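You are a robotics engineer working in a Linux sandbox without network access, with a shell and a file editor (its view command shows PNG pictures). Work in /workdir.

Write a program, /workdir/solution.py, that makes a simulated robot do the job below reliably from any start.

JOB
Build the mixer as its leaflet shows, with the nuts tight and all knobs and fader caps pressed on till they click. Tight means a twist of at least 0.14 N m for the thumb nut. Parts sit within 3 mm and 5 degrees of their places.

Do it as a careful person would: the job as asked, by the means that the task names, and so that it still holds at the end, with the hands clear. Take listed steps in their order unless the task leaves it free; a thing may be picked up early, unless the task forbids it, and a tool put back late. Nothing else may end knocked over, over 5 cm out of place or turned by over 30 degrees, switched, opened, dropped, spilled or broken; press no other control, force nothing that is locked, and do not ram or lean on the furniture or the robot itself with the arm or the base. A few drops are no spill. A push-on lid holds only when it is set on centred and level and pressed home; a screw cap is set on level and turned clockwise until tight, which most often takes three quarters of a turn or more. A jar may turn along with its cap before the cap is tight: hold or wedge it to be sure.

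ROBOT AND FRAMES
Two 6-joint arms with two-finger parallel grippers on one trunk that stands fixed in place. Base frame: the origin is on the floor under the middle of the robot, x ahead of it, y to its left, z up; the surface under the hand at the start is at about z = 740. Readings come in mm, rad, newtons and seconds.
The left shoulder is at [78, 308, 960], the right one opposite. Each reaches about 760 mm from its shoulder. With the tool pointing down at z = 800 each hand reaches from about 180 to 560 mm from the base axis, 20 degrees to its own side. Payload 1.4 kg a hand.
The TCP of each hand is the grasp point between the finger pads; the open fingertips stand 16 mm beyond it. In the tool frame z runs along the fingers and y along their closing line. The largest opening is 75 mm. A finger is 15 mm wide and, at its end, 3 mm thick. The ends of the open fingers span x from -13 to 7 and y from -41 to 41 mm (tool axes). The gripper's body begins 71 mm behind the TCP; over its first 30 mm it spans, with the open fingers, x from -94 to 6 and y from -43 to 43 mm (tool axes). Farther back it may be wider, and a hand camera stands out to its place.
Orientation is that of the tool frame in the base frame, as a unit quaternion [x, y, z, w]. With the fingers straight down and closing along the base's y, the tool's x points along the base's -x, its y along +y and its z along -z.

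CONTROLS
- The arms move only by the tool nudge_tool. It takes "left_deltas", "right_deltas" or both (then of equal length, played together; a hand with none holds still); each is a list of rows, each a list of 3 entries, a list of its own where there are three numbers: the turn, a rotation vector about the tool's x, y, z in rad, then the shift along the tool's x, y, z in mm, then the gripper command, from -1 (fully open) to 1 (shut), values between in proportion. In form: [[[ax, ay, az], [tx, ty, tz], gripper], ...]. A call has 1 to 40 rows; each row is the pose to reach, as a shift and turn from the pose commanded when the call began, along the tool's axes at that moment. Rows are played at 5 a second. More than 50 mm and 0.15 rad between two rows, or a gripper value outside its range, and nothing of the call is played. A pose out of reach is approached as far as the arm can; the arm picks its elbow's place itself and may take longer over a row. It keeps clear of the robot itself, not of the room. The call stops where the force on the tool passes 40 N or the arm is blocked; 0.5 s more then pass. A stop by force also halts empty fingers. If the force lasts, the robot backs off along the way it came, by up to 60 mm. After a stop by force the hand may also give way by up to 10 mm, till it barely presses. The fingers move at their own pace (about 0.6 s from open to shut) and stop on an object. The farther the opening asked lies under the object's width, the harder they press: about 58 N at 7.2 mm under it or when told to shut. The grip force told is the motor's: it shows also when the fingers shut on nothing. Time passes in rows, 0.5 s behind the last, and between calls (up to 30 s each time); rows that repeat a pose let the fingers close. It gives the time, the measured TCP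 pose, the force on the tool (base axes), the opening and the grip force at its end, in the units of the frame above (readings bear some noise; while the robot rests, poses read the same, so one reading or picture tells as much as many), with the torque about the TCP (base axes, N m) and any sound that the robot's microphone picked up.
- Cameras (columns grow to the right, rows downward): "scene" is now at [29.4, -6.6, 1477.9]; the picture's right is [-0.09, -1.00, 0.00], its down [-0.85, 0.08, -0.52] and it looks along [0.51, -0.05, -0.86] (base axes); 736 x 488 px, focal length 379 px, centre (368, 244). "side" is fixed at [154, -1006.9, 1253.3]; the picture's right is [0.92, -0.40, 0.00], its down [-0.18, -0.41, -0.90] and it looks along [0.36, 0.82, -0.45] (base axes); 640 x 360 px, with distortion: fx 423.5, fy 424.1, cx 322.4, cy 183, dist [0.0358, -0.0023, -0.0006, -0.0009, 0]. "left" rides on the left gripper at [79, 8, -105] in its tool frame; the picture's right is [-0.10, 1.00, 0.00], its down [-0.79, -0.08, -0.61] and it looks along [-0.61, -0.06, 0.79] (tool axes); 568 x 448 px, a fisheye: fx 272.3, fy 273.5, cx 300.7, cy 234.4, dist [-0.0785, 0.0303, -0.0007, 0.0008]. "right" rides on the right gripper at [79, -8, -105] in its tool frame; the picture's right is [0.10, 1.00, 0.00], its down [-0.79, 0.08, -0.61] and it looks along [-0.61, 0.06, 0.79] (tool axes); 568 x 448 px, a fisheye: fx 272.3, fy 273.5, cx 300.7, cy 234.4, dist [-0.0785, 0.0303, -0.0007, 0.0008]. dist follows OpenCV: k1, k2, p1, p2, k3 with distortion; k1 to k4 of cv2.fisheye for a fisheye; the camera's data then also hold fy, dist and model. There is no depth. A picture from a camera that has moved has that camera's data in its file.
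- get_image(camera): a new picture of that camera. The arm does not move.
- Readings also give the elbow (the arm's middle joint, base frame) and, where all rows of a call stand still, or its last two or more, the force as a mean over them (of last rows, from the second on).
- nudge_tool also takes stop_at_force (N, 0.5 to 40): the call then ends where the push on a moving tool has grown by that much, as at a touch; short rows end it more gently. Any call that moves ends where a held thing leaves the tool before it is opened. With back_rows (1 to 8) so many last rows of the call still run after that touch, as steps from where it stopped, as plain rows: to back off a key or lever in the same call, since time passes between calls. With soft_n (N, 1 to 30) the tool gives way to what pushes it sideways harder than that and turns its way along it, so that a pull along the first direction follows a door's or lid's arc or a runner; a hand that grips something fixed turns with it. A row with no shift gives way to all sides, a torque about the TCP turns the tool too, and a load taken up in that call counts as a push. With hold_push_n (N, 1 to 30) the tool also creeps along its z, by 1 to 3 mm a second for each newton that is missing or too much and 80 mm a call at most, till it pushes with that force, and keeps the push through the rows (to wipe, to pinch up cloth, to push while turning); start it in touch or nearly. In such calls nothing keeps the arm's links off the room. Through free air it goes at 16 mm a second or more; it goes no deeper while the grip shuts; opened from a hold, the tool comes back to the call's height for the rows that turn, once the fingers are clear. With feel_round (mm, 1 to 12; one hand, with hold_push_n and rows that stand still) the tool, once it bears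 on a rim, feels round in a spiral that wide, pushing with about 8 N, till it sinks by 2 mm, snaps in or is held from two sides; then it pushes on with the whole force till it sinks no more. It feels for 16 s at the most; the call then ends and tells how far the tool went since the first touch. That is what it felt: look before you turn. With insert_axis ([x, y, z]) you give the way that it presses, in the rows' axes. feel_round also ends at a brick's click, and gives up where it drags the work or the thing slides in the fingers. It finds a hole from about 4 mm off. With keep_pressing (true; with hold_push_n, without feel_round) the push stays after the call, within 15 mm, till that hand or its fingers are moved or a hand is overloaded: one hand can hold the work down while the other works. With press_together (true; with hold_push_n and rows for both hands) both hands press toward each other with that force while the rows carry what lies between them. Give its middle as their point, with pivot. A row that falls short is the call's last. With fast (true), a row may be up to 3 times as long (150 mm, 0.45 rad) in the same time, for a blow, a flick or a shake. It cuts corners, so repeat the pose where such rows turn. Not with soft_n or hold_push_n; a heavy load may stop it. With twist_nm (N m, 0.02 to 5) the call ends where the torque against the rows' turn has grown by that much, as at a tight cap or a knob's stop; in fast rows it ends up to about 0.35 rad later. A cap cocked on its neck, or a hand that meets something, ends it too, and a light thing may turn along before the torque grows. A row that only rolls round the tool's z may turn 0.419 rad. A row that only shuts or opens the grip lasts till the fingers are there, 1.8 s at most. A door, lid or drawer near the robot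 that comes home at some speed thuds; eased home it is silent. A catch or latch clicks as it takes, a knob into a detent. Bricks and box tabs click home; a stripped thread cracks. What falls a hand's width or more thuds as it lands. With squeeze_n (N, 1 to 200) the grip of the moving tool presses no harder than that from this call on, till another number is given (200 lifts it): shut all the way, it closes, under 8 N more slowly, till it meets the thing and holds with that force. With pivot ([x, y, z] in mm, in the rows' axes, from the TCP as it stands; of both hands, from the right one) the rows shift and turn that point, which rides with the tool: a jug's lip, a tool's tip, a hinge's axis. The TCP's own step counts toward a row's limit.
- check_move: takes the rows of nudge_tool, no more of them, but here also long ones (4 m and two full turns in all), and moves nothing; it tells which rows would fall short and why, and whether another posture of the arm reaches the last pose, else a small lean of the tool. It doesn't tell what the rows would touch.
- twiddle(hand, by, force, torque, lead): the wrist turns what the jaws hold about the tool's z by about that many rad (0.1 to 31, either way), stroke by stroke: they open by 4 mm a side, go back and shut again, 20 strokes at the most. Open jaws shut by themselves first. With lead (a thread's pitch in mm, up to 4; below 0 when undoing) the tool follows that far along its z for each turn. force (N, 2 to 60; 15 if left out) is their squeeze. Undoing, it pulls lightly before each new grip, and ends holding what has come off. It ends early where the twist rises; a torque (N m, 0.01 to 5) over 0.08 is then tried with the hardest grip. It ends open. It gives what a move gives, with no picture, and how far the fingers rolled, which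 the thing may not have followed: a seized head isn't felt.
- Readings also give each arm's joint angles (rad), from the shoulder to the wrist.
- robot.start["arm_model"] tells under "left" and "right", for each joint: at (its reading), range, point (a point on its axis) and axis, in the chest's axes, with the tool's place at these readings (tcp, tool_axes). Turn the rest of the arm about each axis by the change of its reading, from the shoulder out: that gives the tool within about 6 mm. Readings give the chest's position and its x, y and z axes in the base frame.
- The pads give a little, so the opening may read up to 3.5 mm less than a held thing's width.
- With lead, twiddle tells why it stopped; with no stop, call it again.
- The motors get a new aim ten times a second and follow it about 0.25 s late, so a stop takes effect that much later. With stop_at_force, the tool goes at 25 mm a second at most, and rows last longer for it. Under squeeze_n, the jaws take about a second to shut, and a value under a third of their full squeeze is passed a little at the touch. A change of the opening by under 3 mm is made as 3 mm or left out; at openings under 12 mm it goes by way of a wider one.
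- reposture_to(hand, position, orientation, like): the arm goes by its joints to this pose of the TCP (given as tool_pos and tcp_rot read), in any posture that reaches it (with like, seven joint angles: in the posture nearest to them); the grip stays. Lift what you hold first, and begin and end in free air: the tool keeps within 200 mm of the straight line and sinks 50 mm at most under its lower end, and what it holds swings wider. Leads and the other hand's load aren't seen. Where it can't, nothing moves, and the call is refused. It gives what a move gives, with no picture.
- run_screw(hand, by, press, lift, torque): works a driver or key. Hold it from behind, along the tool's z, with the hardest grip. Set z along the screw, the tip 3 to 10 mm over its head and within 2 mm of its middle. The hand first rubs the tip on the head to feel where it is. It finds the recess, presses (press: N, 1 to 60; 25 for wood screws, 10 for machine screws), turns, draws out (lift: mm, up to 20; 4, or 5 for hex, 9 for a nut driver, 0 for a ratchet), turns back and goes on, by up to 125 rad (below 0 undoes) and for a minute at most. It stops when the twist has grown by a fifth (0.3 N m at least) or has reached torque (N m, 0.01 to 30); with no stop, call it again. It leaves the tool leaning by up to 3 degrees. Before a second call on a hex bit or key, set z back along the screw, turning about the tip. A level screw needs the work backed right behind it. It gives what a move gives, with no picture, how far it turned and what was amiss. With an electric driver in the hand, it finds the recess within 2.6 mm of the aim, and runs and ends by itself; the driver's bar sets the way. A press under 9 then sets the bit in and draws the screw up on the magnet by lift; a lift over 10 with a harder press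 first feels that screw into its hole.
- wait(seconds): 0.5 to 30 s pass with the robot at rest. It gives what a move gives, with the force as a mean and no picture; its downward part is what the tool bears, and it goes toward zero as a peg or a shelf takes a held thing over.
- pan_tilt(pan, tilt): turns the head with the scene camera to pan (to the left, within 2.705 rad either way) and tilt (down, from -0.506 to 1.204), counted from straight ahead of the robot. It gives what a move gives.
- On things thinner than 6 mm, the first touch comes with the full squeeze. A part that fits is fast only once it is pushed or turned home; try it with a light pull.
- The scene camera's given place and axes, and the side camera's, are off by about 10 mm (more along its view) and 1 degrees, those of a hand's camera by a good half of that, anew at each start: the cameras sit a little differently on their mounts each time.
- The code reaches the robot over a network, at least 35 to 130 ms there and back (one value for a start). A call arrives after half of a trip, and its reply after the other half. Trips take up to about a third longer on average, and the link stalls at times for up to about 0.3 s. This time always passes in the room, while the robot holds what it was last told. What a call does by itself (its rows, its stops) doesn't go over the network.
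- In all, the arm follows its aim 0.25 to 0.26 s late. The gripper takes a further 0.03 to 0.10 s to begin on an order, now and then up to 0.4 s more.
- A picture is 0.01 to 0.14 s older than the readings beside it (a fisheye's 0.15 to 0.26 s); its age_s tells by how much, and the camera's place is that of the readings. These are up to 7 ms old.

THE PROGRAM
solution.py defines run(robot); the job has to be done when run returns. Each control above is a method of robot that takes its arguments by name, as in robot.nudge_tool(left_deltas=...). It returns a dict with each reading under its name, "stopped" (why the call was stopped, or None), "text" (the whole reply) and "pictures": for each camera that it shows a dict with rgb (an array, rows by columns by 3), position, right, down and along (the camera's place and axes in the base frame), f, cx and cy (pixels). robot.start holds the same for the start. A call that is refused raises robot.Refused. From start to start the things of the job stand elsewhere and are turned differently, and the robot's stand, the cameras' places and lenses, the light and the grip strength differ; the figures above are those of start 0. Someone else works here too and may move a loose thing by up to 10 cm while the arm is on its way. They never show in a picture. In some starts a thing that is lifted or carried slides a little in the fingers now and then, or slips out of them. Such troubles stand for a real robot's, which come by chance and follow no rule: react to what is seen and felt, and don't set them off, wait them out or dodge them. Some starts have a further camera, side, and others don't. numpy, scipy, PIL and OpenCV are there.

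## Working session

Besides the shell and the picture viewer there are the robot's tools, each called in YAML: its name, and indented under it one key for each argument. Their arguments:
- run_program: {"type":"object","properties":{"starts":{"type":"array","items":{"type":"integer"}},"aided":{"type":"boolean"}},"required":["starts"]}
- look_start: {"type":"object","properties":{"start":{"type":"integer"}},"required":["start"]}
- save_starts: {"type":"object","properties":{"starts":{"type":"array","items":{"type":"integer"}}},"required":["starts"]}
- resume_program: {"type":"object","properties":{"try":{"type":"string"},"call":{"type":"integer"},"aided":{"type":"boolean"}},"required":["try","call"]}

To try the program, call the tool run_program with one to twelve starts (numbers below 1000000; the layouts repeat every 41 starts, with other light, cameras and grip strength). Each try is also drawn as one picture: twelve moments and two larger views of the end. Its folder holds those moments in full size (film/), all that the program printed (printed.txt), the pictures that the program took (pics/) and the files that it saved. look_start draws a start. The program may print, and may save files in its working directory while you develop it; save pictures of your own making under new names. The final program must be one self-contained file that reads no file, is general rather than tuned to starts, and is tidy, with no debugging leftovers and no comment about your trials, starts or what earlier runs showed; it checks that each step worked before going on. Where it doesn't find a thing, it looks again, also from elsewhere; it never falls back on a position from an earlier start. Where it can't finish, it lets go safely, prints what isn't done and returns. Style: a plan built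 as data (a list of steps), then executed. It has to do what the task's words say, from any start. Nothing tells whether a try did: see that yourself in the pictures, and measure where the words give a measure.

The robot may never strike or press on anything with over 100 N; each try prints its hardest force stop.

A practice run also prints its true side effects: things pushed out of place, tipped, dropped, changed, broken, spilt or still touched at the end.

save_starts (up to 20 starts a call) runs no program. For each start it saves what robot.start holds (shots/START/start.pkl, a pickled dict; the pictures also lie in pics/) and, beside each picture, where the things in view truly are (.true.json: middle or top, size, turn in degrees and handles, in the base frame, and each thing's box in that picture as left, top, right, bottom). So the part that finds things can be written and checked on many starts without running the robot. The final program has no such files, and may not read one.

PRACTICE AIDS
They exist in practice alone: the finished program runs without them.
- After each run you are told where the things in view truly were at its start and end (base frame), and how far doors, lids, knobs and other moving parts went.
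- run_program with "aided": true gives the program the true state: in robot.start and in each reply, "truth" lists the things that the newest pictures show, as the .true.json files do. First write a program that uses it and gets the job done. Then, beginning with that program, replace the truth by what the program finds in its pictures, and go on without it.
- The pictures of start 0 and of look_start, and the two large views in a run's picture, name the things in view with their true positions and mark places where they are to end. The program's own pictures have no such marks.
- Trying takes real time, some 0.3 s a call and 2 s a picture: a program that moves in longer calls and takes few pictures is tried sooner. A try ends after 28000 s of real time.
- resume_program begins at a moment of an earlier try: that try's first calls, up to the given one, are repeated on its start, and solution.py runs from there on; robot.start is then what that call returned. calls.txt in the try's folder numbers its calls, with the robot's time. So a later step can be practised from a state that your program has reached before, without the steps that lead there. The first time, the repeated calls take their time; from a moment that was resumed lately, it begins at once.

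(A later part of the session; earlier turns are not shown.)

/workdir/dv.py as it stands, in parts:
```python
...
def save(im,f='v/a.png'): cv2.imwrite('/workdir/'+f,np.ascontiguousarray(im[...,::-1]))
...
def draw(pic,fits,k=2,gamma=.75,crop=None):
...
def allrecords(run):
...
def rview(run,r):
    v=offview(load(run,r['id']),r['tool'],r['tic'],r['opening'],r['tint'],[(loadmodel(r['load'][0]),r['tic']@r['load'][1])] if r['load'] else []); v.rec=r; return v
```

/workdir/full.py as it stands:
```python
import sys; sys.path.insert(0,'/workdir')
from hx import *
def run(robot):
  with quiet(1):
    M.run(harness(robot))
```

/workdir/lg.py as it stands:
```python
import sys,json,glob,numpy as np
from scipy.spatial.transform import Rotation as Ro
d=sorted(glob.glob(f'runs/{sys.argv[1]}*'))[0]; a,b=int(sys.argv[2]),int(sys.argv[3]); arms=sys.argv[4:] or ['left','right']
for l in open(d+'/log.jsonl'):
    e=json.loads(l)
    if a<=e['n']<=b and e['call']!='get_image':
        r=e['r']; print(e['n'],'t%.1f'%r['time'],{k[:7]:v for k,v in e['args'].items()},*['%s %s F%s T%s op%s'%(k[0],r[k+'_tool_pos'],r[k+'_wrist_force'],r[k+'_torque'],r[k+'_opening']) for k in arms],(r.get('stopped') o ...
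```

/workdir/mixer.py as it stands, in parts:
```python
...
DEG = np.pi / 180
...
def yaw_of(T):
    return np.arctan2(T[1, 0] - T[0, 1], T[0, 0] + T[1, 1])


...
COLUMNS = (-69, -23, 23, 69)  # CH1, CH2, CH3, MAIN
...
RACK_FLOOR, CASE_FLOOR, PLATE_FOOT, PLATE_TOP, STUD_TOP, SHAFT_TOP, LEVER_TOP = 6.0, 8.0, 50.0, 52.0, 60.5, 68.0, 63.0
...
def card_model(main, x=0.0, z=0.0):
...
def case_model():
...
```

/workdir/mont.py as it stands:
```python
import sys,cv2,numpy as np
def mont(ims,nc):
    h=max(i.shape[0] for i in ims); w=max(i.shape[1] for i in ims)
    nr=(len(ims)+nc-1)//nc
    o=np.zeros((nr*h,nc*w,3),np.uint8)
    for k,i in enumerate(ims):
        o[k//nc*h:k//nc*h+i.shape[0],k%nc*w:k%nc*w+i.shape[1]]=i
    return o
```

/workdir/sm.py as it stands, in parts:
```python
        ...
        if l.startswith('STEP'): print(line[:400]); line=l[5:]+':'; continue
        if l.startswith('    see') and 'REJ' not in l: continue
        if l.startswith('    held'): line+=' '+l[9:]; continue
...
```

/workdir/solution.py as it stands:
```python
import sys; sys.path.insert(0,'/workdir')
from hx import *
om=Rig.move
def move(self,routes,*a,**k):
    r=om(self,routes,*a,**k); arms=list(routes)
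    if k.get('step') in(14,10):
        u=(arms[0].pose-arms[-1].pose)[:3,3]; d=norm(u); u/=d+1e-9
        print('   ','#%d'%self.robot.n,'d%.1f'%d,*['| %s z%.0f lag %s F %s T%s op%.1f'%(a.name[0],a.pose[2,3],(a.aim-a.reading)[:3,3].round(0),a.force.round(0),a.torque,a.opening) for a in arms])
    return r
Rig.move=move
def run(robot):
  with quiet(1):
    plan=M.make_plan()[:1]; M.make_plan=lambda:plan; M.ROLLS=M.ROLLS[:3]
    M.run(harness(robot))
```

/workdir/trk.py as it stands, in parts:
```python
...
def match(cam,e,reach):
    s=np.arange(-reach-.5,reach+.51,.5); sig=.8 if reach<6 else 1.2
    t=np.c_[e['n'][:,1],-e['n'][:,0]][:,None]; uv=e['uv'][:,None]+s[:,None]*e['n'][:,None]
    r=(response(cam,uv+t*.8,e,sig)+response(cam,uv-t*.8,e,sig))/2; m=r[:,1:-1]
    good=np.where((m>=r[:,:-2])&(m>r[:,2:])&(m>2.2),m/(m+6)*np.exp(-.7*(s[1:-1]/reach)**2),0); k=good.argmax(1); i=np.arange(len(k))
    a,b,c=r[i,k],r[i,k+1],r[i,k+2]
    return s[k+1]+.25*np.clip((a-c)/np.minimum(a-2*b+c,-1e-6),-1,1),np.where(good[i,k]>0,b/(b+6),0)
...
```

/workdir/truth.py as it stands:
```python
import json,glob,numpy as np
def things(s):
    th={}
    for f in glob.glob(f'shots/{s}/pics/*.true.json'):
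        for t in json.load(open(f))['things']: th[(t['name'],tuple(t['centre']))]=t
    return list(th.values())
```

```bash
cd /workdir; for s in 10 24; do echo == $s; grep -v '^    see' runs/034_start$s/out.txt | grep -v 'pick\|set_down' | cut -c1-190 ; done
```

```text
== 10
STEP case in front of the robot #0 t0
[0-2] free_hands -> 
SURVEY #24 case(618.6,-2.0,740.0;74.7) rack(645.0,312.6,740.0;-76.3) plate(667.5,-347.6,740.0;-118.0) yellow(400,-189) cap(411,1) cap(421,76) nut(406,167) black(446,-165) red(502,-324) cap(4
[93-97] hover L(op22.4) case (111.0,83.2,69.6;-89.7) 14 1.50 -> (620.6,-2.8,739.7;74.4)
[98-106] hover R(op22.0) case (-112.9,-69.1,69.6;-74.7) 14 1.50 -> (620.6,-0.9,741.3;74.7)
    #110 d269.8 | l z811 lag [-1. -1.  3.] F [ 6. -2. -4.] T[ 0.03 -0.06 -0.02] op4.9 | r z811 lag [0. 1. 4.] F [-5. -1. -4.] T[ 0.01 -0.19 -0.02] op4.9
    #111 d270.0 | l z811 lag [ 5. -0.  6.] F [ 5. -3. -7.] T[ 0.   -0.01 -0.02] op4.9 | r z810 lag [ 4.  1. 10.] F [ 6.  2. -6.] T[ 0.08 -0.12  0.04] op5.3
    #112 d271.1 | l z811 lag [11. -1. 10.] F [ 4. -1. -7.] T[0.05 0.05 0.01] op4.9 | r z811 lag [14.  2. 14.] F [ 5.  4. -7.] T[0.05 0.   0.01] op4.9
    #113 d270.7 | l z814 lag [14. -1. 11.] F [ 6. -3. -9.] T[ 0.04  0.12 -0.05] op4.9 | r z813 lag [17.  2. 17.] F [ 2.  3. -8.] T[ 0.03  0.03 -0.04] op4.9
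    #114 d271.6 | l z816 lag [15. -0. 10.] F [-2. -0. -6.] T[-0.03  0.   -0.06] op4.9 | r z820 lag [14.  2. 13.] F [ 4.  3. -8.] T[-0.02  0.04 -0.05] op4.9
    #115 d272.2 | l z814 lag [16.  0. 10.] F [-4. -1. -6.] T[-0.01  0.02 -0.09] op4.9 | r z817 lag [13.  3. 11.] F [ 4.  4. -8.] T[-0.03  0.02  0.  ] op4.9
    #116 d271.9 | l z813 lag [17. -0. 12.] F [-4. -0. -6.] T[-0.07  0.04 -0.03] op4.9 | r z816 lag [11.  4. 10.] F [ 4.  2. -9.] T[-0.03  0.09 -0.06] op4.9
    #117 d270.9 | l z813 lag [20. -2. 14.] F [-4.  2. -6.] T[-0.11  0.18 -0.16] op4.9 | r z817 lag [10.  6.  9.] F [ 3.  2. -9.] T[0.08 0.   0.  ] op4.9
    #118 d271.0 | l z815 lag [18. -3. 13.] F [-4.  3. -6.] T[-0.19  0.11 -0.09] op4.9 | r z815 lag [12.  6.  9.] F [-0. -2. -7.] T[ 0.16 -0.01 -0.13] op4.9
    #119 d271.4 | l z814 lag [16. -4. 13.] F [-3.  2. -6.] T[-0.19  0.14 -0.13] op4.9 | r z815 lag [11.  8.  9.] F [-2. -3. -7.] T[ 0.18 -0.07 -0.01] op4.9
    #120 d271.8 | l z815 lag [16. -3. 12.] F [-5.  3. -6.] T[-0.1   0.06 -0.13] op4.9 | r z815 lag [13.  8. 10.] F [-2. -2. -6.] T[ 0.13 -0.01 -0.08] op4.9
[92-125] drag_case path62>(430.0,0.0,740.0;-90.0) -> 
[126-130] hover L(op22.0) case (-114.2,75.6,70.1;7.4) 14 1.50 -> (479.6,27.6,739.8;-7.5)
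[131-135] hover R(op22.0) case (105.4,-76.7,70.2;7.4) 14 1.50 -> (479.3,28.8,739.6;-7.3)
    #139 d266.4 | l z811 lag [ 2. -2.  3.] F [-2.  2. -8.] T[-0.06  0.02  0.01] op4.9 | r z810 lag [5. 2. 4.] F [-10.  -5.  -4.] T[ 0.11 -0.03  0.  ] op4.9
    #140 d268.4 | l z815 lag [ 4. -3.  3.] F [-3.  0. -8.] T[-0.04 -0.04 -0.02] op4.9 | r z811 lag [ 3. -1.  7.] F [ 6.  3. -7.] T[ 0.03 -0.07 -0.09] op4.9
    #141 d268.7 | l z814 lag [ 8. -1.  4.] F [-4.  1. -6.] T[-0.06  0.04 -0.11] op4.9 | r z813 lag [7. 2. 9.] F [ 5.  2. -8.] T[ 0.09 -0.02 -0.1 ] op4.9
    #142 d267.8 | l z815 lag [7. 0. 4.] F [-4.  0. -8.] T[-0.11 -0.02 -0.03] op4.9 | r z815 lag [8. 2. 8.] F [ 4.  2. -8.] T[ 0.08  0.02 -0.01] op4.9
    #143 d269.2 | l z815 lag [6. 1. 4.] F [-4.  0. -6.] T[-0.08  0.03 -0.05] op4.9 | r z814 lag [8. 3. 8.] F [ 4.  2. -9.] T[ 0.06  0.01 -0.04] op4.9
    #144 d269.6 | l z815 lag [8. 1. 4.] F [-6.  2. -6.] T[-0.18  0.09 -0.03] op4.9 | r z816 lag [6. 4. 7.] F [-2. -1. -8.] T[ 0.06 -0.07 -0.07] op4.9
    #145 d269.2 | l z813 lag [12. -2.  5.] F [-7.  2. -5.] T[-0.11  0.05 -0.09] op4.9 | r z815 lag [7. 2. 6.] F [ 4.  3. -9.] T[ 0.01  0.05 -0.05] op4.9
    #146 d269.5 | l z813 lag [8. 1. 7.] F [ 5. -3. -8.] T[-0.05  0.06 -0.02] op4.9 | r z815 lag [7. 3. 5.] F [ 2.  2. -8.] T[ 0.08  0.04 -0.02] op4.9
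    #147 d270.3 | l z814 lag [ 7. -1.  7.] F [ 5. -3. -9.] T[-0.07  0.   -0.01] op4.9 | r z813 lag [6. 3. 6.] F [ 3.  1. -8.] T[0.05 0.04 0.  ] op4.9
    #148 d270.9 | l z817 lag [ 6. -1.  5.] F [-4.  1. -8.] T[-0.07  0.03 -0.08] op4.9 | r z816 lag [7. 3. 5.] F [-1. -1. -7.] T[ 0.09  0.   -0.06] op4.9
[125-153] drag_case path30>(430.0,0.0,740.0;-90.0) -> 
The mixer is built.
== 24
STEP case in front of the robot #0 t0
[0-1] free_hands -> 
SURVEY #23 case(524.9,-104.1,740.0;90.5) rack(535.7,214.6,740.0;-106.0) plate(559.6,-452.9,740.0;108.6) yellow(378,-45) red(370,-297) cap(399,247) red(363,130) red(313,-30) nut(368,-117) nut
[53-59] hover L(op22.4) case (112.8,-69.5,69.9;-105.5) 14 1.50 -> (526.3,-105.9,741.4;90.3)
[61-66] hover R(op22.4) case (-114.5,82.2,69.6;-60.5) 14 1.50 -> (528.3,-104.9,739.2;90.2)
    #70 d272.7 | l z812 lag [-0. -2.  3.] F [-0.  0. -3.] T[-0.05 -0.18 -0.03] op5.1 | r z809 lag [2. 0. 4.] F [ 3.  2. -9.] T[-0.03 -0.25  0.01] op5.1
    #71 d273.7 | l z814 lag [7. 3. 7.] F [ 5. -6. -6.] T[ 0.06 -0.14  0.06] op5.1 | r z810 lag [11.  5.  8.] F [ 4.  1. -7.] T[-0.03 -0.11  0.05] op5.1
    #72 d275.1 | l z814 lag [9. 1. 9.] F [ 5. -4. -7.] T[ 0.01 -0.03  0.13] op5.1 | r z812 lag [15.  3. 10.] F [-3.  1. -7.] T[-0.03 -0.12  0.06] op5.1
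    #73 d276.2 | l z816 lag [11. -1. 11.] F [ 5. -4. -8.] T[-0.02 -0.05 -0.01] op5.1 | r z811 lag [18.  2. 13.] F [-4.  1. -6.] T[-0.16 -0.11  0.12] op5.1
    #74 d275.2 | l z819 lag [10. -1.  9.] F [ 3. -2. -6.] T[0.01 0.04 0.09] op5.1 | r z814 lag [17.  3. 13.] F [-1.  1. -7.] T[-0.13 -0.1   0.02] op5.1
    #75 d274.1 | l z818 lag [ 7. -1.  8.] F [ 3. -2. -8.] T[-0.21 -0.04  0.03] op4.8 | r z813 lag [18.  4. 14.] F [-4. -0. -7.] T[-0.09 -0.15  0.13] op5.1
    #76 d273.2 | l z817 lag [ 7. -2.  7.] F [ 4. -2. -7.] T[-0.05  0.01  0.09] op4.8 | r z812 lag [17.  5. 16.] F [-8. -0. -9.] T[-0.13 -0.31  0.07] op5.1
    #77 d272.0 | l z816 lag [ 6. -7.  8.] F [ 2. -0. -6.] T[-0.05 -0.08  0.07] op4.8 | r z813 lag [18.  5. 17.] F [-6. -1. -7.] T[-0.11 -0.1   0.16] op5.1
    #78 d271.9 | l z816 lag [  7. -11.   9.] F [-2.  4. -6.] T[ 0.   -0.02  0.1 ] op5.1 | r z812 lag [17.  7. 19.] F [-7. -2. -8.] T[-0.01 -0.03  0.11] op5.1
    #79 d272.5 | l z817 lag [  7. -10.   9.] F [-2.  4. -6.] T[-0.09 -0.03  0.14] op4.8 | r z815 lag [16.  6. 18.] F [-6. -2. -7.] T[0.03 0.01 0.08] op5.1
[52-84] drag_case path60>(430.0,-30.0,740.0;-90.0) -> 
[85-90] hover L(op21.8) case (-104.4,-77.1,69.9;170.5) 14 1.50 -> (509.2,-60.4,741.1;-170.4)
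[92-97] hover R(op22.1) case (114.2,75.5,70.1;170.5) 14 1.50 -> (507.3,-58.9,740.3;-170.5)
    #101 d268.1 | l z811 lag [-0. -1.  3.] F [ 0.  1. -5.] T[ 0.11 -0.04  0.06] op4.8 | r z811 lag [ 0. -1.  3.] F [ 2.  1. -6.] T[ 0.05 -0.16 -0.03] op5.1
    #102 d269.0 | l z811 lag [4. 1. 7.] F [ 7. -4. -7.] T[-0.02 -0.05  0.09] op5.1 | r z815 lag [6. 0. 4.] F [-4. -1. -7.] T[ 0.05 -0.15  0.09] op5.1
    #103 d270.7 | l z812 lag [ 9. -2. 11.] F [ 5. -4. -7.] T[-0.08 -0.08  0.11] op5.1 | r z815 lag [10.  1.  5.] F [-0.  1. -7.] T[-0.01 -0.04  0.05] op5.1
    #104 d269.6 | l z816 lag [10. -2. 10.] F [ 4. -2. -7.] T[-0.02  0.03  0.07] op5.1 | r z815 lag [ 8. -1.  5.] F [-4.  1. -8.] T[ 0.03 -0.09  0.07] op5.1
    #105 d270.1 | l z816 lag [ 8. -3.  9.] F [ 4. -3. -8.] T[-0.05 -0.02  0.08] op5.1 | r z815 lag [ 9. -1.  5.] F [-5.  0. -8.] T[ 0.03 -0.1   0.08] op5.1
    #106 d270.1 | l z816 lag [ 7. -2.  7.] F [ 3. -2. -9.] T[-0.07 -0.03  0.12] op5.1 | r z814 lag [ 9. -0.  6.] F [-5. -1. -8.] T[ 0.09 -0.08  0.11] op5.1
    #107 d269.5 | l z816 lag [ 6. -4.  6.] F [ 3. -1. -8.] T[-0.11 -0.05  0.13] op5.1 | r z815 lag [13.  2.  6.] F [-13.  -3.  -7.] T[0.07 0.04 0.13] op5.1
    #108 d270.4 | l z814 lag [10. -2.  7.] F [ 2. -1. -8.] T[-0.07  0.    0.06] op5.1 | r z813 lag [ 8. -2.  8.] F [ 9.  3. -8.] T[0.04 0.07 0.02] op5.1
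    #109 d270.1 | l z816 lag [ 9. -2.  6.] F [ 2. -3. -9.] T[0.01 0.03 0.03] op5.1 | r z815 lag [10. -0.  8.] F [ 5.  2. -8.] T[ 0.07 -0.01 -0.04] op5.1
    #110 d269.9 | l z815 lag [ 8. -2.  6.] F [-1.  2. -6.] T[-0.07 -0.07  0.06] op5.1 | r z818 lag [8. 1. 5.] F [-5. -1. -7.] T[ 0.05 -0.11  0.02] op5.1
[84-115] drag_case path32>(430.0,-40.0,740.0;-90.0) -> 
The mixer is built.
```

```bash
cd /workdir; cp full.py solution.py
```

```text
(no output)
```

run_program:
  starts: [41,42,48,51,57,65,3,5]
  aided: true

```text
start 41: the program ran to its end; ended at 305 s after 192 calls; force stops 0; side effects: none; picture: runs/035_start41/film.png
truly, at the start (base frame, mm): mixer case middle [610.0, -85.0, 770.0], turned 85.0 degrees; channel card middle [631.0, 248.0, 776.0], turned -92.0 degrees; channel card middle [627.0, 116.0, 776.0], turned -92.0 degrees; channel card middle [629.0, 204.0, 776.0], turned -92.0 degrees; main card middle [628.0, 160.0, 776.0], turned -92.0 degrees; faceplate middle [660.0, -494.0, 758.0], turned -61.0 degrees; thumb nut middle [385.0, -99.0, 746.0], turned -27.0 degrees; thumb nut middle [387.0, 224.0, 746.0], turned 61.0 degrees; thumb nut middle [439.0, -151.0, 746.0], turned 87.0 degrees; thumb nut middle [468.0, -368.0, 746.0], turned 169.0 degrees; red knob middle [432.0, 250.0, 749.0], turned 65.0 degrees; red knob middle [435.0, 160.0, 749.0], turned -9.0 degrees; red knob middle [473.0, -208.0, 749.0], turned 107.0 degrees; blue knob middle [502.0, 291.0, 749.0], turned 120.0 degrees; blue knob middle [473.0, -452.0, 749.0], turned 177.0 degrees; blue knob middle [472.0, -289.0, 749.0], turned 170.0 degrees
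truly, at the end (base frame, mm): mixer case middle [426.0, -48.0, 769.0], turned 4.0 degrees; channel card middle [631.0, 248.0, 776.0], turned -92.0 degrees; channel card middle [627.0, 116.0, 776.0], turned -92.0 degrees; channel card middle [629.0, 204.0, 776.0], turned -92.0 degrees; main card middle [628.0, 160.0, 776.0], turned -92.0 degrees; faceplate middle [660.0, -494.0, 758.0], turned -61.0 degrees; thumb nut middle [415.0, -283.0, 746.0], turned -58.0 degrees; thumb nut middle [387.0, 224.0, 746.0], turned 61.0 degrees; thumb nut middle [370.0, -312.0, 746.0], turned 68.0 degrees; thumb nut middle [468.0, -368.0, 746.0], turned 169.0 degrees; red knob middle [432.0, 250.0, 749.0], turned 65.0 degrees; red knob middle [435.0, 160.0, 749.0], turned -9.0 degrees; red knob middle [370.0, -252.0, 749.0], turned 108.0 degrees; blue knob middle [502.0, 291.0, 749.0], turned 120.0 degrees; blue knob middle [473.0, -452.0, 749.0], turned 177.0 degrees; blue knob middle [472.0, -289.0, 749.0], turned 170.0 degrees
Not done: case in front of the robot, card of channel 1, card of channel 2, card of channel 3, main card, faceplate, thumb nut 1, thumb nut 2, thumb nut 3, thumb nut 4, red gain knob 1, red gain knob

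start 42: the program ran to its end; ended at 2369 s after 1278 calls; force stops 0; side effects: none; picture: runs/035_start42/film.png
truly, at the start (base frame, mm): mixer case middle [572.0, 108.0, 770.0], turned -79.0 degrees; channel card middle [529.0, 442.0, 776.0], turned -90.0 degrees; channel card middle [528.0, 310.0, 776.0], turned -90.0 degrees; channel card middle [528.0, 398.0, 776.0], turned -90.0 degrees; main card middle [528.0, 354.0, 776.0], turned -90.0 degrees; faceplate middle [541.0, -284.0, 758.0], turned -98.0 degrees; thumb nut middle [703.0, 504.0, 746.0], turned -38.0 degrees; thumb nut middle [343.0, 424.0, 746.0], turned 132.0 degrees; thumb nut middle [374.0, 194.0, 746.0], turned -152.0 degrees; thumb nut middle [337.0, -208.0, 746.0], turned -106.0 degrees; red knob middle [327.0, 269.0, 749.0], turned 23.0 degrees; red knob middle [419.0, 278.0, 749.0], turned -171.0 degrees; red knob middle [378.0, -21.0, 749.0], turned 4.0 degrees; blue knob middle [557.0, 506.0, 749.0], turned -95.0 degrees; blue knob middle [590.0, -108.0, 749.0], turned -139.0 degrees; blue knob middle [388.0, 361.0, 749.0], turned 122.0 degrees
truly, at the end (base frame, mm): mixer case middle [406.0, 21.0, 770.0], turned -87.0 degrees; channel card middle [402.0, 90.0, 778.0], turned -87.0 degrees; channel card middle [407.0, -2.0, 778.0], turned -87.0 degrees; channel card middle [404.0, 44.0, 778.0], turned -87.0 degrees; main card middle [410.0, -48.0, 778.0], turned -87.0 degrees; faceplate middle [405.0, 21.0, 808.0], turned -87.0 degrees; thumb nut middle [488.0, -86.0, 799.0], turned -126.0 degrees; thumb nut middle [476.0, 136.0, 799.0], turned 90.0 degrees; thumb nut middle [324.0, 128.0, 799.0], turned -146.0 degrees; thumb nut middle [336.0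, -94.0, 799.0], turned -5.0 degrees; red knob middle [456.0, 47.0, 803.0], turned 57.0 degrees; red knob middle [454.0, 93.0, 803.0], turned 163.0 degrees; red knob middle [459.0, 1.0, 803.0], turned 98.0 degrees; blue knob middle [418.0, 45.0, 803.0], turned 177.0 degrees; blue knob middle [421.0, -1.0, 803.0], turned -121.0 degrees; blue knob middle [416.0, 91.0, 803.0], turned 80.0 degrees
The mixer is built.

start 48: the program ran to its end; ended at 1871 s after 936 calls; force stops 0; side effects: none; picture: runs/035_start48/film.png
truly, at the start (base frame, mm): mixer case middle [596.0, 14.0, 770.0], turned -89.0 degrees; channel card middle [579.0, 363.0, 776.0], turned -92.0 degrees; channel card middle [574.0, 231.0, 776.0], turned -92.0 degrees; channel card middle [578.0, 319.0, 776.0], turned -92.0 degrees; main card middle [576.0, 275.0, 776.0], turned -92.0 degrees; faceplate middle [744.0, -406.0, 758.0], turned -95.0 degrees; thumb nut middle [454.0, 222.0, 746.0], turned -88.0 degrees; thumb nut middle [401.0, 208.0, 746.0], turned 56.0 degrees; thumb nut middle [452.0, -88.0, 746.0], turned 82.0 degrees; thumb nut middle [475.0, -354.0, 746.0], turned 153.0 degrees; red knob middle [382.0, 113.0, 749.0], turned -2.0 degrees; red knob middle [380.0, 261.0, 749.0], turned 33.0 degrees; red knob middle [402.0, -167.0, 749.0], turned -149.0 degrees; blue knob middle [697.0, 328.0, 749.0], turned -92.0 degrees; blue knob middle [500.0, -158.0, 749.0], turned -164.0 degrees; blue knob middle [429.0, 103.0, 749.0], turned 170.0 degrees
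truly, at the end (base frame, mm): mixer case middle [436.0, 6.0, 770.0], turned -89.0 degrees; channel card middle [434.0, 74.0, 778.0], turned -89.0 degrees; channel card middle [436.0, -17.0, 778.0], turned -89.0 degrees; channel card middle [436.0, 29.0, 778.0], turned -89.0 degrees; main card middle [438.0, -63.0, 778.0], turned -89.0 degrees; faceplate middle [436.0, 6.0, 808.0], turned -89.0 degrees; thumb nut middle [510.0, 118.0, 799.0], turned -100.0 degrees; thumb nut middle [358.0, 115.0, 799.0], turned 69.0 degrees; thumb nut middle [362.0, -107.0, 799.0], turned 39.0 degrees; thumb nut middle [514.0, -104.0, 799.0], turned 172.0 degrees; red knob middle [486.0, 76.0, 803.0], turned 75.0 degrees; red knob middle [488.0, 30.0, 803.0], turned -85.0 degrees; red knob middle [488.0, -16.0, 803.0], turned 137.0 degrees; blue knob middle [450.0, -17.0, 803.0], turned 148.0 degrees; blue knob middle [450.0, 29.0, 803.0], turned -179.0 degrees; blue knob middle [448.0, 75.0, 803.0], turned 170.0 degrees
The mixer is built.

start 51: the program ran to its end; ended at 2598 s after 1434 calls; force stops 0; side effects: none; picture: runs/035_start51/film.png
truly, at the start (base frame, mm): mixer case middle [622.0, 4.0, 770.0], turned 76.0 degrees; channel card middle [627.0, 383.0, 776.0], turned -75.0 degrees; channel card middle [661.0, 255.0, 776.0], turned -75.0 degrees; channel card middle [639.0, 340.0, 776.0], turned -75.0 degrees; main card middle [650.0, 298.0, 776.0], turned -75.0 degrees; faceplate middle [673.0, -339.0, 758.0], turned -117.0 degrees; thumb nut middle [406.0, 168.0, 746.0], turned -79.0 degrees; thumb nut middle [463.0, 183.0, 746.0], turned -93.0 degrees; thumb nut middle [499.0, -210.0, 746.0], turned 146.0 degrees; thumb nut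 middle [501.0, -269.0, 746.0], turned -100.0 degrees; red knob middle [375.0, 292.0, 749.0], turned -67.0 degrees; red knob middle [508.0, 349.0, 749.0], turned -15.0 degrees; red knob middle [508.0, -319.0, 749.0], turned 105.0 degrees; blue knob middle [507.0, 429.0, 749.0], turned 22.0 degrees; blue knob middle [492.0, -382.0, 749.0], turned -76.0 degrees; blue knob middle [523.0, 476.0, 749.0], turned -145.0 degrees
truly, at the end (base frame, mm): mixer case middle [426.0, 1.0, 770.0], turned -90.0 degrees; channel card middle [426.0, 70.0, 778.0], turned -90.0 degrees; channel card middle [426.0, -22.0, 778.0], turned -90.0 degrees; channel card middle [426.0, 25.0, 778.0], turned -90.0 degrees; main card middle [427.0, -67.0, 778.0], turned -90.0 degrees; faceplate middle [426.0, 1.0, 808.0], turned -90.0 degrees; thumb nut middle [350.0, 112.0, 799.0], turned -75.0 degrees; thumb nut middle [502.0, 112.0, 799.0], turned -102.0 degrees; thumb nut middle [502.0, -110.0, 799.0], turned 169.0 degrees; thumb nut middle [350.0, -110.0, 799.0], turned -12.0 degrees; red knob middle [478.0, 70.0, 803.0], turned -23.0 degrees; red knob middle [478.0, 25.0, 803.0], turned -151.0 degrees; red knob middle [478.0, -22.0, 803.0], turned 43.0 degrees; blue knob middle [440.0, 70.0, 803.0], turned -55.0 degrees; blue knob middle [440.0, 25.0, 803.0], turned 73.0 degrees; blue knob middle [440.0, -22.0, 803.0], turned 153.0 degrees
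The mixer is built.

start 57: the program ran to its end; ended at 2448 s after 1377 calls; force stops 0; side effects: none; picture: runs/035_start57/film.png
truly, at the start (base frame, mm): mixer case middle [589.0, 22.0, 770.0], turned -86.0 degrees; channel card middle [639.0, 361.0, 776.0], turned -95.0 degrees; channel card middle [627.0, 230.0, 776.0], turned -95.0 degrees; channel card middle [635.0, 317.0, 776.0], turned -95.0 degrees; main card middle [631.0, 274.0, 776.0], turned -95.0 degrees; faceplate middle [621.0, -332.0, 758.0], turned -85.0 degrees; thumb nut middle [501.0, 290.0, 746.0], turned 106.0 degrees; thumb nut middle [457.0, 184.0, 746.0], turned 155.0 degrees; thumb nut middle [477.0, -278.0, 746.0], turned 67.0 degrees; thumb nut middle [394.0, -46.0, 746.0], turned -101.0 degrees; red knob middle [701.0, 430.0, 749.0], turned -150.0 degrees; red knob middle [400.0, -115.0, 749.0], turned -134.0 degrees; red knob middle [423.0, 133.0, 749.0], turned 175.0 degrees; blue knob middle [433.0, -61.0, 749.0], turned 65.0 degrees; blue knob middle [434.0, 22.0, 749.0], turned 132.0 degrees; blue knob middle [378.0, 311.0, 749.0], turned 71.0 degrees
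truly, at the end (base frame, mm): mixer case middle [438.0, 6.0, 770.0], turned -87.0 degrees; channel card middle [435.0, 75.0, 778.0], turned -87.0 degrees; channel card middle [439.0, -16.0, 778.0], turned -87.0 degrees; channel card middle [437.0, 29.0, 778.0], turned -87.0 degrees; main card middle [442.0, -62.0, 778.0], turned -87.0 degrees; faceplate middle [439.0, 6.0, 808.0], turned -87.0 degrees; thumb nut middle [357.0, 114.0, 799.0], turned 108.0 degrees; thumb nut middle [509.0, 121.0, 799.0], turned 136.0 degrees; thumb nut middle [519.0, -101.0, 799.0], turned 83.0 degrees; thumb nut middle [367.0, -108.0, 799.0], turned -161.0 degrees; red knob middle [491.0, -14.0, 803.0], turned 47.0 degrees; red knob middle [489.0, 32.0, 803.0], turned -148.0 degrees; red knob middle [487.0, 77.0, 803.0], turned -108.0 degrees; blue knob middle [453.0, -16.0, 803.0], turned 141.0 degrees; blue knob middle [451.0, 30.0, 803.0], turned 177.0 degrees; blue knob middle [449.0, 76.0, 803.0], turned 43.0 degrees
The mixer is built.

start 65: the program ran to its end; ended at 1920 s after 923 calls; force stops 0; side effects: none; picture: runs/035_start65/film.png
truly, at the start (base frame, mm): mixer case middle [541.0, -95.0, 770.0], turned 91.0 degrees; channel card middle [566.0, 287.0, 776.0], turned -105.0 degrees; channel card middle [531.0, 159.0, 776.0], turned -105.0 degrees; channel card middle [554.0, 244.0, 776.0], turned -105.0 degrees; main card middle [543.0, 202.0, 776.0], turned -105.0 degrees; faceplate middle [578.0, -443.0, 758.0], turned 109.0 degrees; thumb nut middle [284.0, 78.0, 746.0], turned -12.0 degrees; thumb nut middle [325.0, 116.0, 746.0], turned 163.0 degrees; thumb nut middle [385.0, -111.0, 746.0], turned 64.0 degrees; thumb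 nut middle [328.0, -355.0, 746.0], turned -171.0 degrees; red knob middle [328.0, -25.0, 749.0], turned -136.0 degrees; red knob middle [377.0, 138.0, 749.0], turned -96.0 degrees; red knob middle [388.0, -291.0, 749.0], turned -106.0 degrees; blue knob middle [329.0, 34.0, 749.0], turned 124.0 degrees; blue knob middle [373.0, -229.0, 749.0], turned 35.0 degrees; blue knob middle [328.0, 249.0, 749.0], turned -60.0 degrees
truly, at the end (base frame, mm): mixer case middle [439.0, -29.0, 770.0], turned -90.0 degrees; channel card middle [439.0, 41.0, 778.0], turned -90.0 degrees; channel card middle [439.0, -52.0, 778.0], turned -90.0 degrees; channel card middle [439.0, -6.0, 778.0], turned -90.0 degrees; main card middle [440.0, -98.0, 778.0], turned -90.0 degrees; faceplate middle [439.0, -28.0, 808.0], turned -90.0 degrees; thumb nut middle [363.0, 82.0, 799.0], turned -11.0 degrees; thumb nut middle [515.0, 82.0, 799.0], turned 174.0 degrees; thumb nut middle [515.0, -140.0, 799.0], turned 35.0 degrees; thumb nut middle [363.0, -140.0, 799.0], turned 171.0 degrees; red knob middle [491.0, -52.0, 803.0], turned 43.0 degrees; red knob middle [491.0, 41.0, 803.0], turned -82.0 degrees; red knob middle [491.0, -6.0, 803.0], turned 29.0 degrees; blue knob middle [453.0, -52.0, 803.0], turned -57.0 degrees; blue knob middle [453.0, -6.0, 803.0], turned -12.0 degrees; blue knob middle [453.0, 41.0, 803.0], turned -30.0 degrees
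The mixer is built.

start 3: the program ran to its end; ended at 1933 s after 916 calls; force stops 0; side effects: none; picture: runs/035_start3/film.png
truly, at the start (base frame, mm): mixer case middle [628.0, 120.0, 770.0], turned -96.0 degrees; channel card middle [619.0, 438.0, 776.0], turned -92.0 degrees; channel card middle [615.0, 306.0, 776.0], turned -92.0 degrees; channel card middle [618.0, 394.0, 776.0], turned -92.0 degrees; main card middle [617.0, 350.0, 776.0], turned -92.0 degrees; faceplate middle [628.0, -239.0, 758.0], turned 95.0 degrees; thumb nut middle [395.0, 446.0, 746.0], turned -150.0 degrees; thumb nut middle [394.0, 4.0, 746.0], turned 177.0 degrees; thumb nut middle [466.0, -3.0, 746.0], turned -85.0 degrees; thumb nut middle [493.0, -264.0, 746.0], turned -164.0 degrees; red knob middle [607.0, 521.0, 749.0], turned -87.0 degrees; red knob middle [495.0, 171.0, 749.0], turned -56.0 degrees; red knob middle [382.0, -64.0, 749.0], turned -127.0 degrees; blue knob middle [496.0, 367.0, 749.0], turned -11.0 degrees; blue knob middle [467.0, 75.0, 749.0], turned 119.0 degrees; blue knob middle [494.0, 295.0, 749.0], turned 159.0 degrees
truly, at the end (base frame, mm): mixer case middle [437.0, 44.0, 770.0], turned -88.0 degrees; channel card middle [435.0, 112.0, 778.0], turned -88.0 degrees; channel card middle [437.0, 21.0, 778.0], turned -88.0 degrees; channel card middle [436.0, 67.0, 778.0], turned -88.0 degrees; main card middle [438.0, -25.0, 778.0], turned -88.0 degrees; faceplate middle [437.0, 44.0, 808.0], turned -89.0 degrees; thumb nut middle [358.0, 152.0, 799.0], turned -180.0 degrees; thumb nut middle [364.0, -70.0, 799.0], turned -145.0 degrees; thumb nut middle [510.0, 157.0, 799.0], turned 31.0 degrees; thumb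 nut middle [516.0, -65.0, 799.0], turned -141.0 degrees; red knob middle [489.0, 22.0, 803.0], turned -145.0 degrees; red knob middle [487.0, 114.0, 803.0], turned -39.0 degrees; red knob middle [488.0, 68.0, 803.0], turned -109.0 degrees; blue knob middle [451.0, 21.0, 803.0], turned -130.0 degrees; blue knob middle [450.0, 67.0, 803.0], turned 121.0 degrees; blue knob middle [449.0, 113.0, 803.0], turned 131.0 degrees
The mixer is built.

start 5: the program ran to its end; ended at 1987 s after 934 calls; force stops 0; side effects: none; picture: runs/035_start5/film.png
truly, at the start (base frame, mm): mixer case middle [626.0, 53.0, 770.0], turned -86.0 degrees; channel card middle [626.0, 402.0, 776.0], turned -85.0 degrees; channel card middle [638.0, 271.0, 776.0], turned -85.0 degrees; channel card middle [630.0, 358.0, 776.0], turned -85.0 degrees; main card middle [634.0, 314.0, 776.0], turned -85.0 degrees; faceplate middle [576.0, -275.0, 758.0], turned 89.0 degrees; thumb nut middle [457.0, 367.0, 746.0], turned 121.0 degrees; thumb nut middle [428.0, 69.0, 746.0], turned 86.0 degrees; thumb nut middle [368.0, -291.0, 746.0], turned 98.0 degrees; thumb nut middle [457.0, -428.0, 746.0], turned 6.0 degrees; red knob middle [494.0, 91.0, 749.0], turned -37.0 degrees; red knob middle [413.0, 399.0, 749.0], turned 107.0 degrees; red knob middle [408.0, -56.0, 749.0], turned 88.0 degrees; blue knob middle [575.0, 480.0, 749.0], turned -149.0 degrees; blue knob middle [585.0, -121.0, 749.0], turned -100.0 degrees; blue knob middle [514.0, 520.0, 749.0], turned -3.0 degrees
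truly, at the end (base frame, mm): mixer case middle [433.0, 10.0, 770.0], turned -90.0 degrees; channel card middle [432.0, 79.0, 778.0], turned -90.0 degrees; channel card middle [432.0, -13.0, 778.0], turned -90.0 degrees; channel card middle [432.0, 33.0, 778.0], turned -90.0 degrees; main card middle [433.0, -59.0, 778.0], turned -90.0 degrees; faceplate middle [433.0, 9.0, 808.0], turned -90.0 degrees; thumb nut middle [509.0, 121.0, 799.0], turned 92.0 degrees; thumb nut middle [357.0, 121.0, 799.0], turned 106.0 degrees; thumb nut middle [357.0, -101.0, 799.0], turned -144.0 degrees; thumb nut middle [509.0, -101.0, 799.0], turned 51.0 degrees; red knob middle [484.0, 33.0, 803.0], turned -81.0 degrees; red knob middle [484.0, 79.0, 803.0], turned 138.0 degrees; red knob middle [484.0, -13.0, 803.0], turned -1.0 degrees; blue knob middle [446.0, -13.0, 803.0], turned 151.0 degrees; blue knob middle [446.0, 33.0, 803.0], turned 37.0 degrees; blue knob middle [446.0, 79.0, 803.0], turned 28.0 degrees
The mixer is built.
```

```bash
cd /workdir; for s in 41 42 48 51 57 65 3 5; do echo "== $s"; python3 sm.py 035_start$s | grep -B1 '!!' | grep -v '^--' | cut -c1-260; done
```

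```text
== 41
case in front of the robot #0 t0: free_hands[2]
  !! see case l #24 q0.84 710 REJECTED jump [0. 0.] res [604.4 -85.4  -7.7] [ 1.1 -0.  83.6]
   
  !! see rack l #24 q0.77 599 REJECTED jump [0. 0.] res [632.8 193.2   0.5] [  0.    0.2 -90.8]
   
  !! see plate r #24 q0.81 150 REJECTED jump [0. 0.] res [ 675.7 -485.9   -1.5] [  0.    0.5 -60. ]
    SURVEY#24(15 parts) pick cap(440,-17) T(l,9,w13,tilt4) set_down[35] pick red(486,-200) T(r,8,w17,tilt8) set_down[47] pick nut(451,-143) T(r,0,w19,tilt0) set_down[59] pick nut(396,-92) T(r,0,w19,tilt0) set_down[72]
  !! #97  right hand out of reach, approached as far as the arm can: row 3 (row 3: the arm would meet the robot's body; short by 3.0 mm and 0.0 rad)
   
  !! #98  right hand out of reach, approached as far as the arm can: row 1 (row 1: the arm would meet the robot's body; short by 3.0 mm and 0.0 rad)
   
  !! case in front of the robot: the case stuck on its way
    free_hands[104] SURVEY#126(15 parts)
  !! case in front of the robot: there is no way for the case
    free_hands[126] SURVEY#148(15 parts)
  !! case in front of the robot: there is no way for the case
    free_hands[148] SURVEY#170(15 parts)
  !! case in front of the robot: there is no way for the case
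    free_hands[170] SURVEY#192(15 parts)
  !! case in front of the robot: there is no way for the case
    free_hands[192]
  !! Not done: case in front of the robot, card of channel 1, card of channel 2, card of channel 3, main card, faceplate, thumb nut 1, thumb nut 2, thumb nut 3, thumb nut 4, r
== 42
case in front of the robot #0 t0: free_hands[2]
  !! see case l #24 q0.83 1030 REJECTED jump [0. 0.] res [567.9 103.6  -6.1] [ -0.6   0.9 -82.6]
   
  !! see rack l #24 q0.78 907 REJECTED jump [0. 0.] res [532.1 374.8   3.6] [ -0.1  -0.1 -90.4]
   
  !! see plate r #24 q0.92 250 REJECTED jump [0. 0.] res [ 539.7 -289.3    2.6] [ -1.3  -0.1 -98.4]
faceplate #212 t340: take_plate[224]
  !! faceplate: the faceplate does not go over the shafts
    leave_plate[307] put_back[307] free_hands[309]
  !! see rack l #331 q0.83 433 REJECTED jump [0. 0.] res [-1.1 -1.2  0.7] [  -0.     0.3 -179.8]
    SURVEY#331(15 parts) take_plate[346]
  !! faceplate: the faceplate does not go over the shafts
blue tone knob 2 #975 t1895:
  !! blue tone knob 2: the blue part is not where it was
last look #1271 t2347: H1.16 H-0.43 H-0.59 H H-0.37 H-0.39 H-0.38 H-0.08 H-0.15 H-0.54 H-0.76 H2.16 H1.16 H0.55 H0.16 H-0.18
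  !! The mixer is built.
== 48
case in front of the robot #0 t0: free_hands[2]
  !! see case l #24 q0.89 883 REJECTED jump [0. 0.] res [593.5   7.3   1.2] [ -0.   -0.8 -90.8]
   
  !! see case l #24 q0.80 244 REJECTED jump [0. 0.] res [-4.2  0.5  3.1] [ 0.7 -0.6  0.7]
   
  !! see rack l #24 q0.84 747 REJECTED jump [0. 0.] res [572.6 294.8   1.1] [ -0.2   0.2 -92.6]
   
  !! see plate r #24 q0.90 173 REJECTED jump [0. 0.] res [ 742.3 -407.6   -0.5] [ -0.6   0.6 -94.5]
last look #929 t1850: H1.65 H-0.46 H-0.35 H H-0.55 H0.45 H-0.23 H-0.67 H0.30 H-0.29 H0.04 H H-0.52 H0.72 H-0.22 H-0.87 H0.04
  !! The mixer is built.
== 51
case in front of the robot #0 t0: free_hands[2]
  !! see case r #24 q0.80 852 REJECTED jump [0. 0.] res [619.7  17.1   7.7] [ 1.1 -2.3 76.7]
   
  !! see rack l #24 q0.83 664 REJECTED jump [0. 0.] res [643.1 318.4   1.1] [ -0.1   0.4 -76. ]
   
  !! see plate r #24 q0.86 154 REJECTED jump [0. 0.] res [ 666.4 -340.6   -0.4] [  -0.5    0.5 -117.7]
faceplate #257 t388: take_plate[269]
  !! faceplate: the faceplate does not go over the shafts
    leave_plate[374] put_back[374] free_hands[376]
  !! see rack l #398 q0.89 351 REJECTED jump [0. 0.] res [-1.8  0.3  1.8] [  -0.2    0.3 -179.9]
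    SURVEY#398(15 parts) take_plate[412]
  !! faceplate: the faceplate does not go over the shafts
    leave_plate[549] put_back[549] free_hands[551]
  !! see rack l #573 q0.92 345 REJECTED jump [0. 0.] res [ 1.3  1.5 -0.1] [ -0.2  -0.6 180. ]
    SURVEY#573(15 parts) take_plate[585]
  !! faceplate: the faceplate does not go over the shafts
last look #1427 t2577: H0.68 H-0.41 H-0.35 H H-0.14 H-0.12 H-0.28 H0.05 H0.03 H-0.50 H0.12 H H0.12 H0.40 H0.52 H-0.48 H0.30
  !! The mixer is built.
== 57
case in front of the robot #0 t0: free_hands[2]
  !! see case r #24 q0.85 845 REJECTED jump [0. 0.] res [597.4  30.3  10.1] [  2.8  -0.4 -86.4]
   
  !! see rack l #24 q0.82 660 REJECTED jump [0. 0.] res [634.2 289.9   1. ] [ -0.2   0.2 -96.2]
   
  !! see plate r #24 q0.93 265 REJECTED jump [0. 0.] res [ 612.1 -342.7   -0.7] [ -1.3   0.2 -85.1]
    SURVEY#24(16 parts) pick red(422,129) T(l,0,w17,tilt0) set_down[38] pick blue(427,-66) T(r,0,w17,tilt0) set_down[51]
  !! case in front of the robot: the blue part is not where it was
    free_hands[62]
  !! see case r #84 q0.84 291 REJECTED jump [0. 0.] res [-1.2 -2.3  4.6] [-0.7 -1.3 -0.9]
faceplate #253 t391: take_plate[263]
  !! faceplate: the faceplate does not go over the shafts
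    leave_plate[392] put_back[392] free_hands[394] SURVEY#416(15 parts) take_plate[432]
  !! faceplate: the faceplate does not go over the shafts
    leave_plate[580] put_back[580] free_hands[582]
  !! see rack l #604 q0.93 350 REJECTED jump [0. 0.] res [-0.8 -0.2  0.7] [  -0.4    0.6 -180. ]
last look #1370 t2427: H1.38 H-0.63 H-0.29 H H-0.45 H-0.75 H-0.80 H-0.44 H-0.65 H-0.63 H-0.12 H H0.31 H-0.21 H0.09 H-1.38 H-0.36
  !! The mixer is built.
== 65
case in front of the robot #0 t0: free_hands[1]
  !! see case r #23 q0.85 693 REJECTED jump [0. 0.] res [573.8 -97.1  25.5] [-2.6 -5.6 88.1]
   
  !! see rack l #23 q0.78 665 REJECTED jump [0. 0.] res [534.3 216.3   0.8] [  -0.2    0.5 -106.1]
   
  !! see plate r #23 q0.99 343 REJECTED jump [0. 0.] res [ 558.2 -452.8    1.6] [  0.1   0.4 108.7]
blue tone knob 3 #686 t1530:
  !! blue tone knob 3: the blue part is out of reach
    free_hands[690]
  !! see rack l #712 q0.85 405 REJECTED jump [0. 0.] res [-0.2  0.6  0.4] [   0.6    0.  -179.8]
last look #916 t1895: H-0.58 H-0.89 H-0.44 H H-0.33 H2.77 H-0.26 H-0.14 H-0.89 H0.06 H-0.46 H-0.14 H0.69 H0.00 H0.72 H-0.09
  !! The mixer is built.
== 3
case in front of the robot #0 t0: free_hands[2]
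  !! see case l #24 q0.89 808 REJECTED jump [0. 0.] res [635.8 110.2   8.8] [  2.   -2.4 -97. ]
   
  !! see rack l #24 q0.85 742 REJECTED jump [0. 0.] res [606.2 377.    1.2] [ -0.2   0.3 -91.2]
   
  !! see plate r #24 q0.90 189 REJECTED jump [0. 0.] res [ 621.5 -237.3   -1.6] [ 0.5  1.3 95.7]
thumb nut 4 #501 t1131: pick nut(485,-260) T(r,5,w19,tilt12) (-0.6,2.9,-1.0) (-0.6,0.4,-2.1) H5.31 tw
  !! #563 stopped in row 12 (right hand): the held thing left the tool; the commanded pose is now the measured one
last look #909 t1910: H1.43 H-1.13 H0.08 H H-0.56 H-0.82 H-0.65 H-0.36 H-0.44 H0.56 H-0.32 H H0.07 H0.16 H0.35 H-0.59 H-0.61
  !! The mixer is built.
== 5
case in front of the robot #0 t0: free_hands[2]
  !! see case l #24 q0.89 844 REJECTED jump [0. 0.] res [627.3  46.    1.7] [ -0.1  -1.2 -86.6]
   
  !! see rack l #24 q0.86 665 REJECTED jump [0. 0.] res [628.7 340.7   1.3] [ -0.3   0.3 -84.6]
   
  !! see plate r #24 q0.93 251 REJECTED jump [0. 0.] res [ 573.5 -269.2    1.6] [ 0.5  1.  89.6]
last look #927 t1965: H3.06 H-0.28 H-0.48 H H-0.41 H-0.48 H-0.46 H-0.26 H-0.49 H0.07 H0.05 H H0.42 H-0.04 H0.43 H-1.06 H-0.92
  !! The mixer is built.
```

```bash
cd /workdir; sed -i "s/if l.startswith('    see') and 'REJ' not in l: continue/if l.startswith('    see'): continue/" sm.py; cat > ev.py <<'E'
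import sys,re,glob
# only the troubles and odd events of runs
for f in sorted(glob.glob(f'runs/{sys.argv[1]}*/out.txt')):
    print('==',f.split('/')[1],end=' '); step=''; out=[]; last=''
    for l in open(f):
        l=l.rstrip()
        if l.startswith('STEP'): step=l; continue
        m=re.match(r'\[(\d+)-(\d+)\]',l)
        if m: last=m[2]; continue
        if l.startswith(('    see','    held','SURVEY')) or 'torque grew' in l or ('heard: snap' in l and 'stopped' not in l): continue
        out.append('  @%s %s'%(last,l.strip()[:150]))
    print(step.split()[-2:]); print('\n'.join(o for o in out if 'is built' not in o)[:2500])
E
python3 ev.py 035; python3 lg.py 035_start51 269 300 right | cut -c1-170
```

```text
== 035_start3 ['#909', 't1910']
  @532 #563 stopped in row 12 (right hand): the held thing left the tool; the commanded pose is now the measured one
== 035_start41 ['#0', 't0']
  @84 #97  right hand out of reach, approached as far as the arm can: row 3 (row 3: the arm would meet the robot's body; short by 3.0 mm and 0.0 rad)
  @84 #98  right hand out of reach, approached as far as the arm can: row 1 (row 1: the arm would meet the robot's body; short by 3.0 mm and 0.0 rad)
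  @102 case in front of the robot: the case stuck on its way
  @104 case in front of the robot: there is no way for the case
  @126 case in front of the robot: there is no way for the case
  @148 case in front of the robot: there is no way for the case
  @170 case in front of the robot: there is no way for the case
  @192 Not done: case in front of the robot, card of channel 1, card of channel 2, card of channel 3, main card, faceplate, thumb nut 1, thumb nut 2, thumb n
== 035_start42 ['#1271', 't2347']
  @299 faceplate: the faceplate does not go over the shafts
  @478 faceplate: the faceplate does not go over the shafts
  @981 blue tone knob 2: the blue part is not where it was
== 035_start48 ['#929', 't1850']

== 035_start5 ['#927', 't1965']

== 035_start51 ['#1427', 't2577']
  @366 faceplate: the faceplate does not go over the shafts
  @541 faceplate: the faceplate does not go over the shafts
  @686 faceplate: the faceplate does not go over the shafts
== 035_start57 ['#1370', 't2427']
  @58 case in front of the robot: the blue part is not where it was
  @384 faceplate: the faceplate does not go over the shafts
  @572 faceplate: the faceplate does not go over the shafts
== 035_start65 ['#916', 't1895']
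  @686 blue tone knob 3: the blue part is out of reach
271 t407.0 {'right_d': 3} r [585.0, -429.3, 864.5] F[5.3, -1.2, -3.7] T[-0.28, 0.21, -0.02] op10.1 
272 t408.0 {'right_d': 2} r [589.0, -426.0, 867.5] F[7.0, -0.8, -3.1] T[-0.27, 0.3, -0.02] op10.1 
273 t416.7 {'right_d': 40} r [387.6, -110.5, 866.7] F[1.1, 1.4, -4.1] T[-0.37, 0.1, 0.06] op10.1 
275 t418.4 {'right_d': 2} r [399.6, -110.0, 837.7] F[-2.4, -0.8, -2.1] T[-0.36, 0.12, -0.05] op10.1 
276 t419.4 {'right_d': 2} r [401.2, -105.6, 836.7] F[0.8, 0.5, -2.7] T[-0.39, 0.1, -0.01] op10.1 
277 t420.5 {'right_d': 2} r [402.1, -104.6, 837.7] F[-1.4, -0.7, -2.7] T[-0.37, 0.05, -0.02] op10.1 
278 t421.5 {'right_d': 2} r [402.1, -104.7, 837.7] F[-1.4, -0.4, -3.6] T[-0.34, 0.09, 0.01] op10.1 
280 t424.2 {'right_d': 6} r [403.8, -102.8, 831.1] F[-1.8, 0.2, 4.0] T[-0.31, 0.17, 0.01] op10.1 
282 t426.6 {'right_d': 5} r [388.7, -104.3, 841.2] F[3.4, 0.7, -3.6] T[-0.35, 0.11, 0.04] op10.1 
284 t428.3 {'right_d': 2} r [400.4, -103.6, 837.7] F[-2.7, -1.2, -3.5] T[-0.31, 0.16, -0.04] op10.1 
285 t429.4 {'right_d': 2} r [400.4, -103.1, 837.8] F[-0.3, -0.1, -3.5] T[-0.34, 0.11, -0.04] op10.1 
286 t430.4 {'right_d': 2} r [401.5, -102.9, 837.9] F[0.5, 0.5, -3.0] T[-0.37, 0.16, -0.02] op10.1 
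287 t431.4 {'right_d': 2} r [401.2, -103.4, 837.6] F[1.1, -0.2, -3.2] T[-0.34, 0.12, 0.0] op10.1 
289 t433.1 {'right_d': 2} r [405.9, -102.7, 837.7] F[-1.4, -0.8, -2.5] T[-0.35, 0.11, 0.02] op10.1 
290 t434.2 {'right_d': 2} r [406.0, -102.9, 837.8] F[-1.4, -0.1, -3.2] T[-0.36, 0.1, -0.02] op10.1 
291 t435.2 {'right_d': 2} r [406.5, -103.8, 837.9] F[0.1, 0.7, -3.3] T[-0.37, 0.14, -0.02] op10.1 
292 t436.2 {'right_d': 2} r [405.3, -103.3, 837.4] F[-0.4, -0.1, -0.2] T[-0.38, 0.14, 0.02] op10.1 
294 t438.0 {'right_d': 2} r [386.6, -104.7, 835.6] F[2.9, 1.7, -3.1] T[-0.38, 0.13, 0.06] op10.1 
295 t439.0 {'right_d': 2} r [387.7, -103.7, 837.6] F[-0.2, 0.6, -4.2] T[-0.31, 0.1, 0.03] op10.1 
297 t440.8 {'right_d': 2} r [402.9, -102.5, 838.9] F[-2.4, -1.7, -3.0] T[-0.31, 0.07, 0.02] op10.1 
298 t441.8 {'right_d': 2} r [401.0, -103.2, 838.3] F[-0.8, -0.2, -1.8] T[-0.36, 0.16, 0.06] op10.1 
300 t443.6 {'right_d': 2} r [400.8, -104.1, 838.2] F[1.1, 0.8, -3.8] T[-0.35, 0.09, -0.01] op10.1 
```

```bash
cd /workdir; cat > t40.py <<'E'
from dv import *
run='035_start51'; R=[r for r in allrecords(run) if 269<=r['n']<=297]
for r in R: print(r['n'],r['name'],r['things']['case'][:2,3].round(1),round(yaw_of(r['things']['case'])/DEG,1))
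ims=[]
for r in R[1:5]:
    v=rview(run,r); model=case_model()+[s for k in range(4) for s in card_model(k==3,COLUMNS[k],CASE_FLOOR)]
    ims.append(draw(v.picture,[],1))
save(mont(ims,2))
E
python3 t40.py
```

```text
269 right [424.1  -1.9] -90.3
270 left [424.1  -1.9] -90.3
274 left [424.   -1.9] -90.4
279 left [436.7  -1.7] -90.6
281 left [436.7  -1.7] -90.6
283 left [423.2  -1.3] -90.4
288 left [436.6  -1.4] -90.5
293 left [440.8  -1.2] -90.3
296 left [423.2  -1.2] -90.4
```

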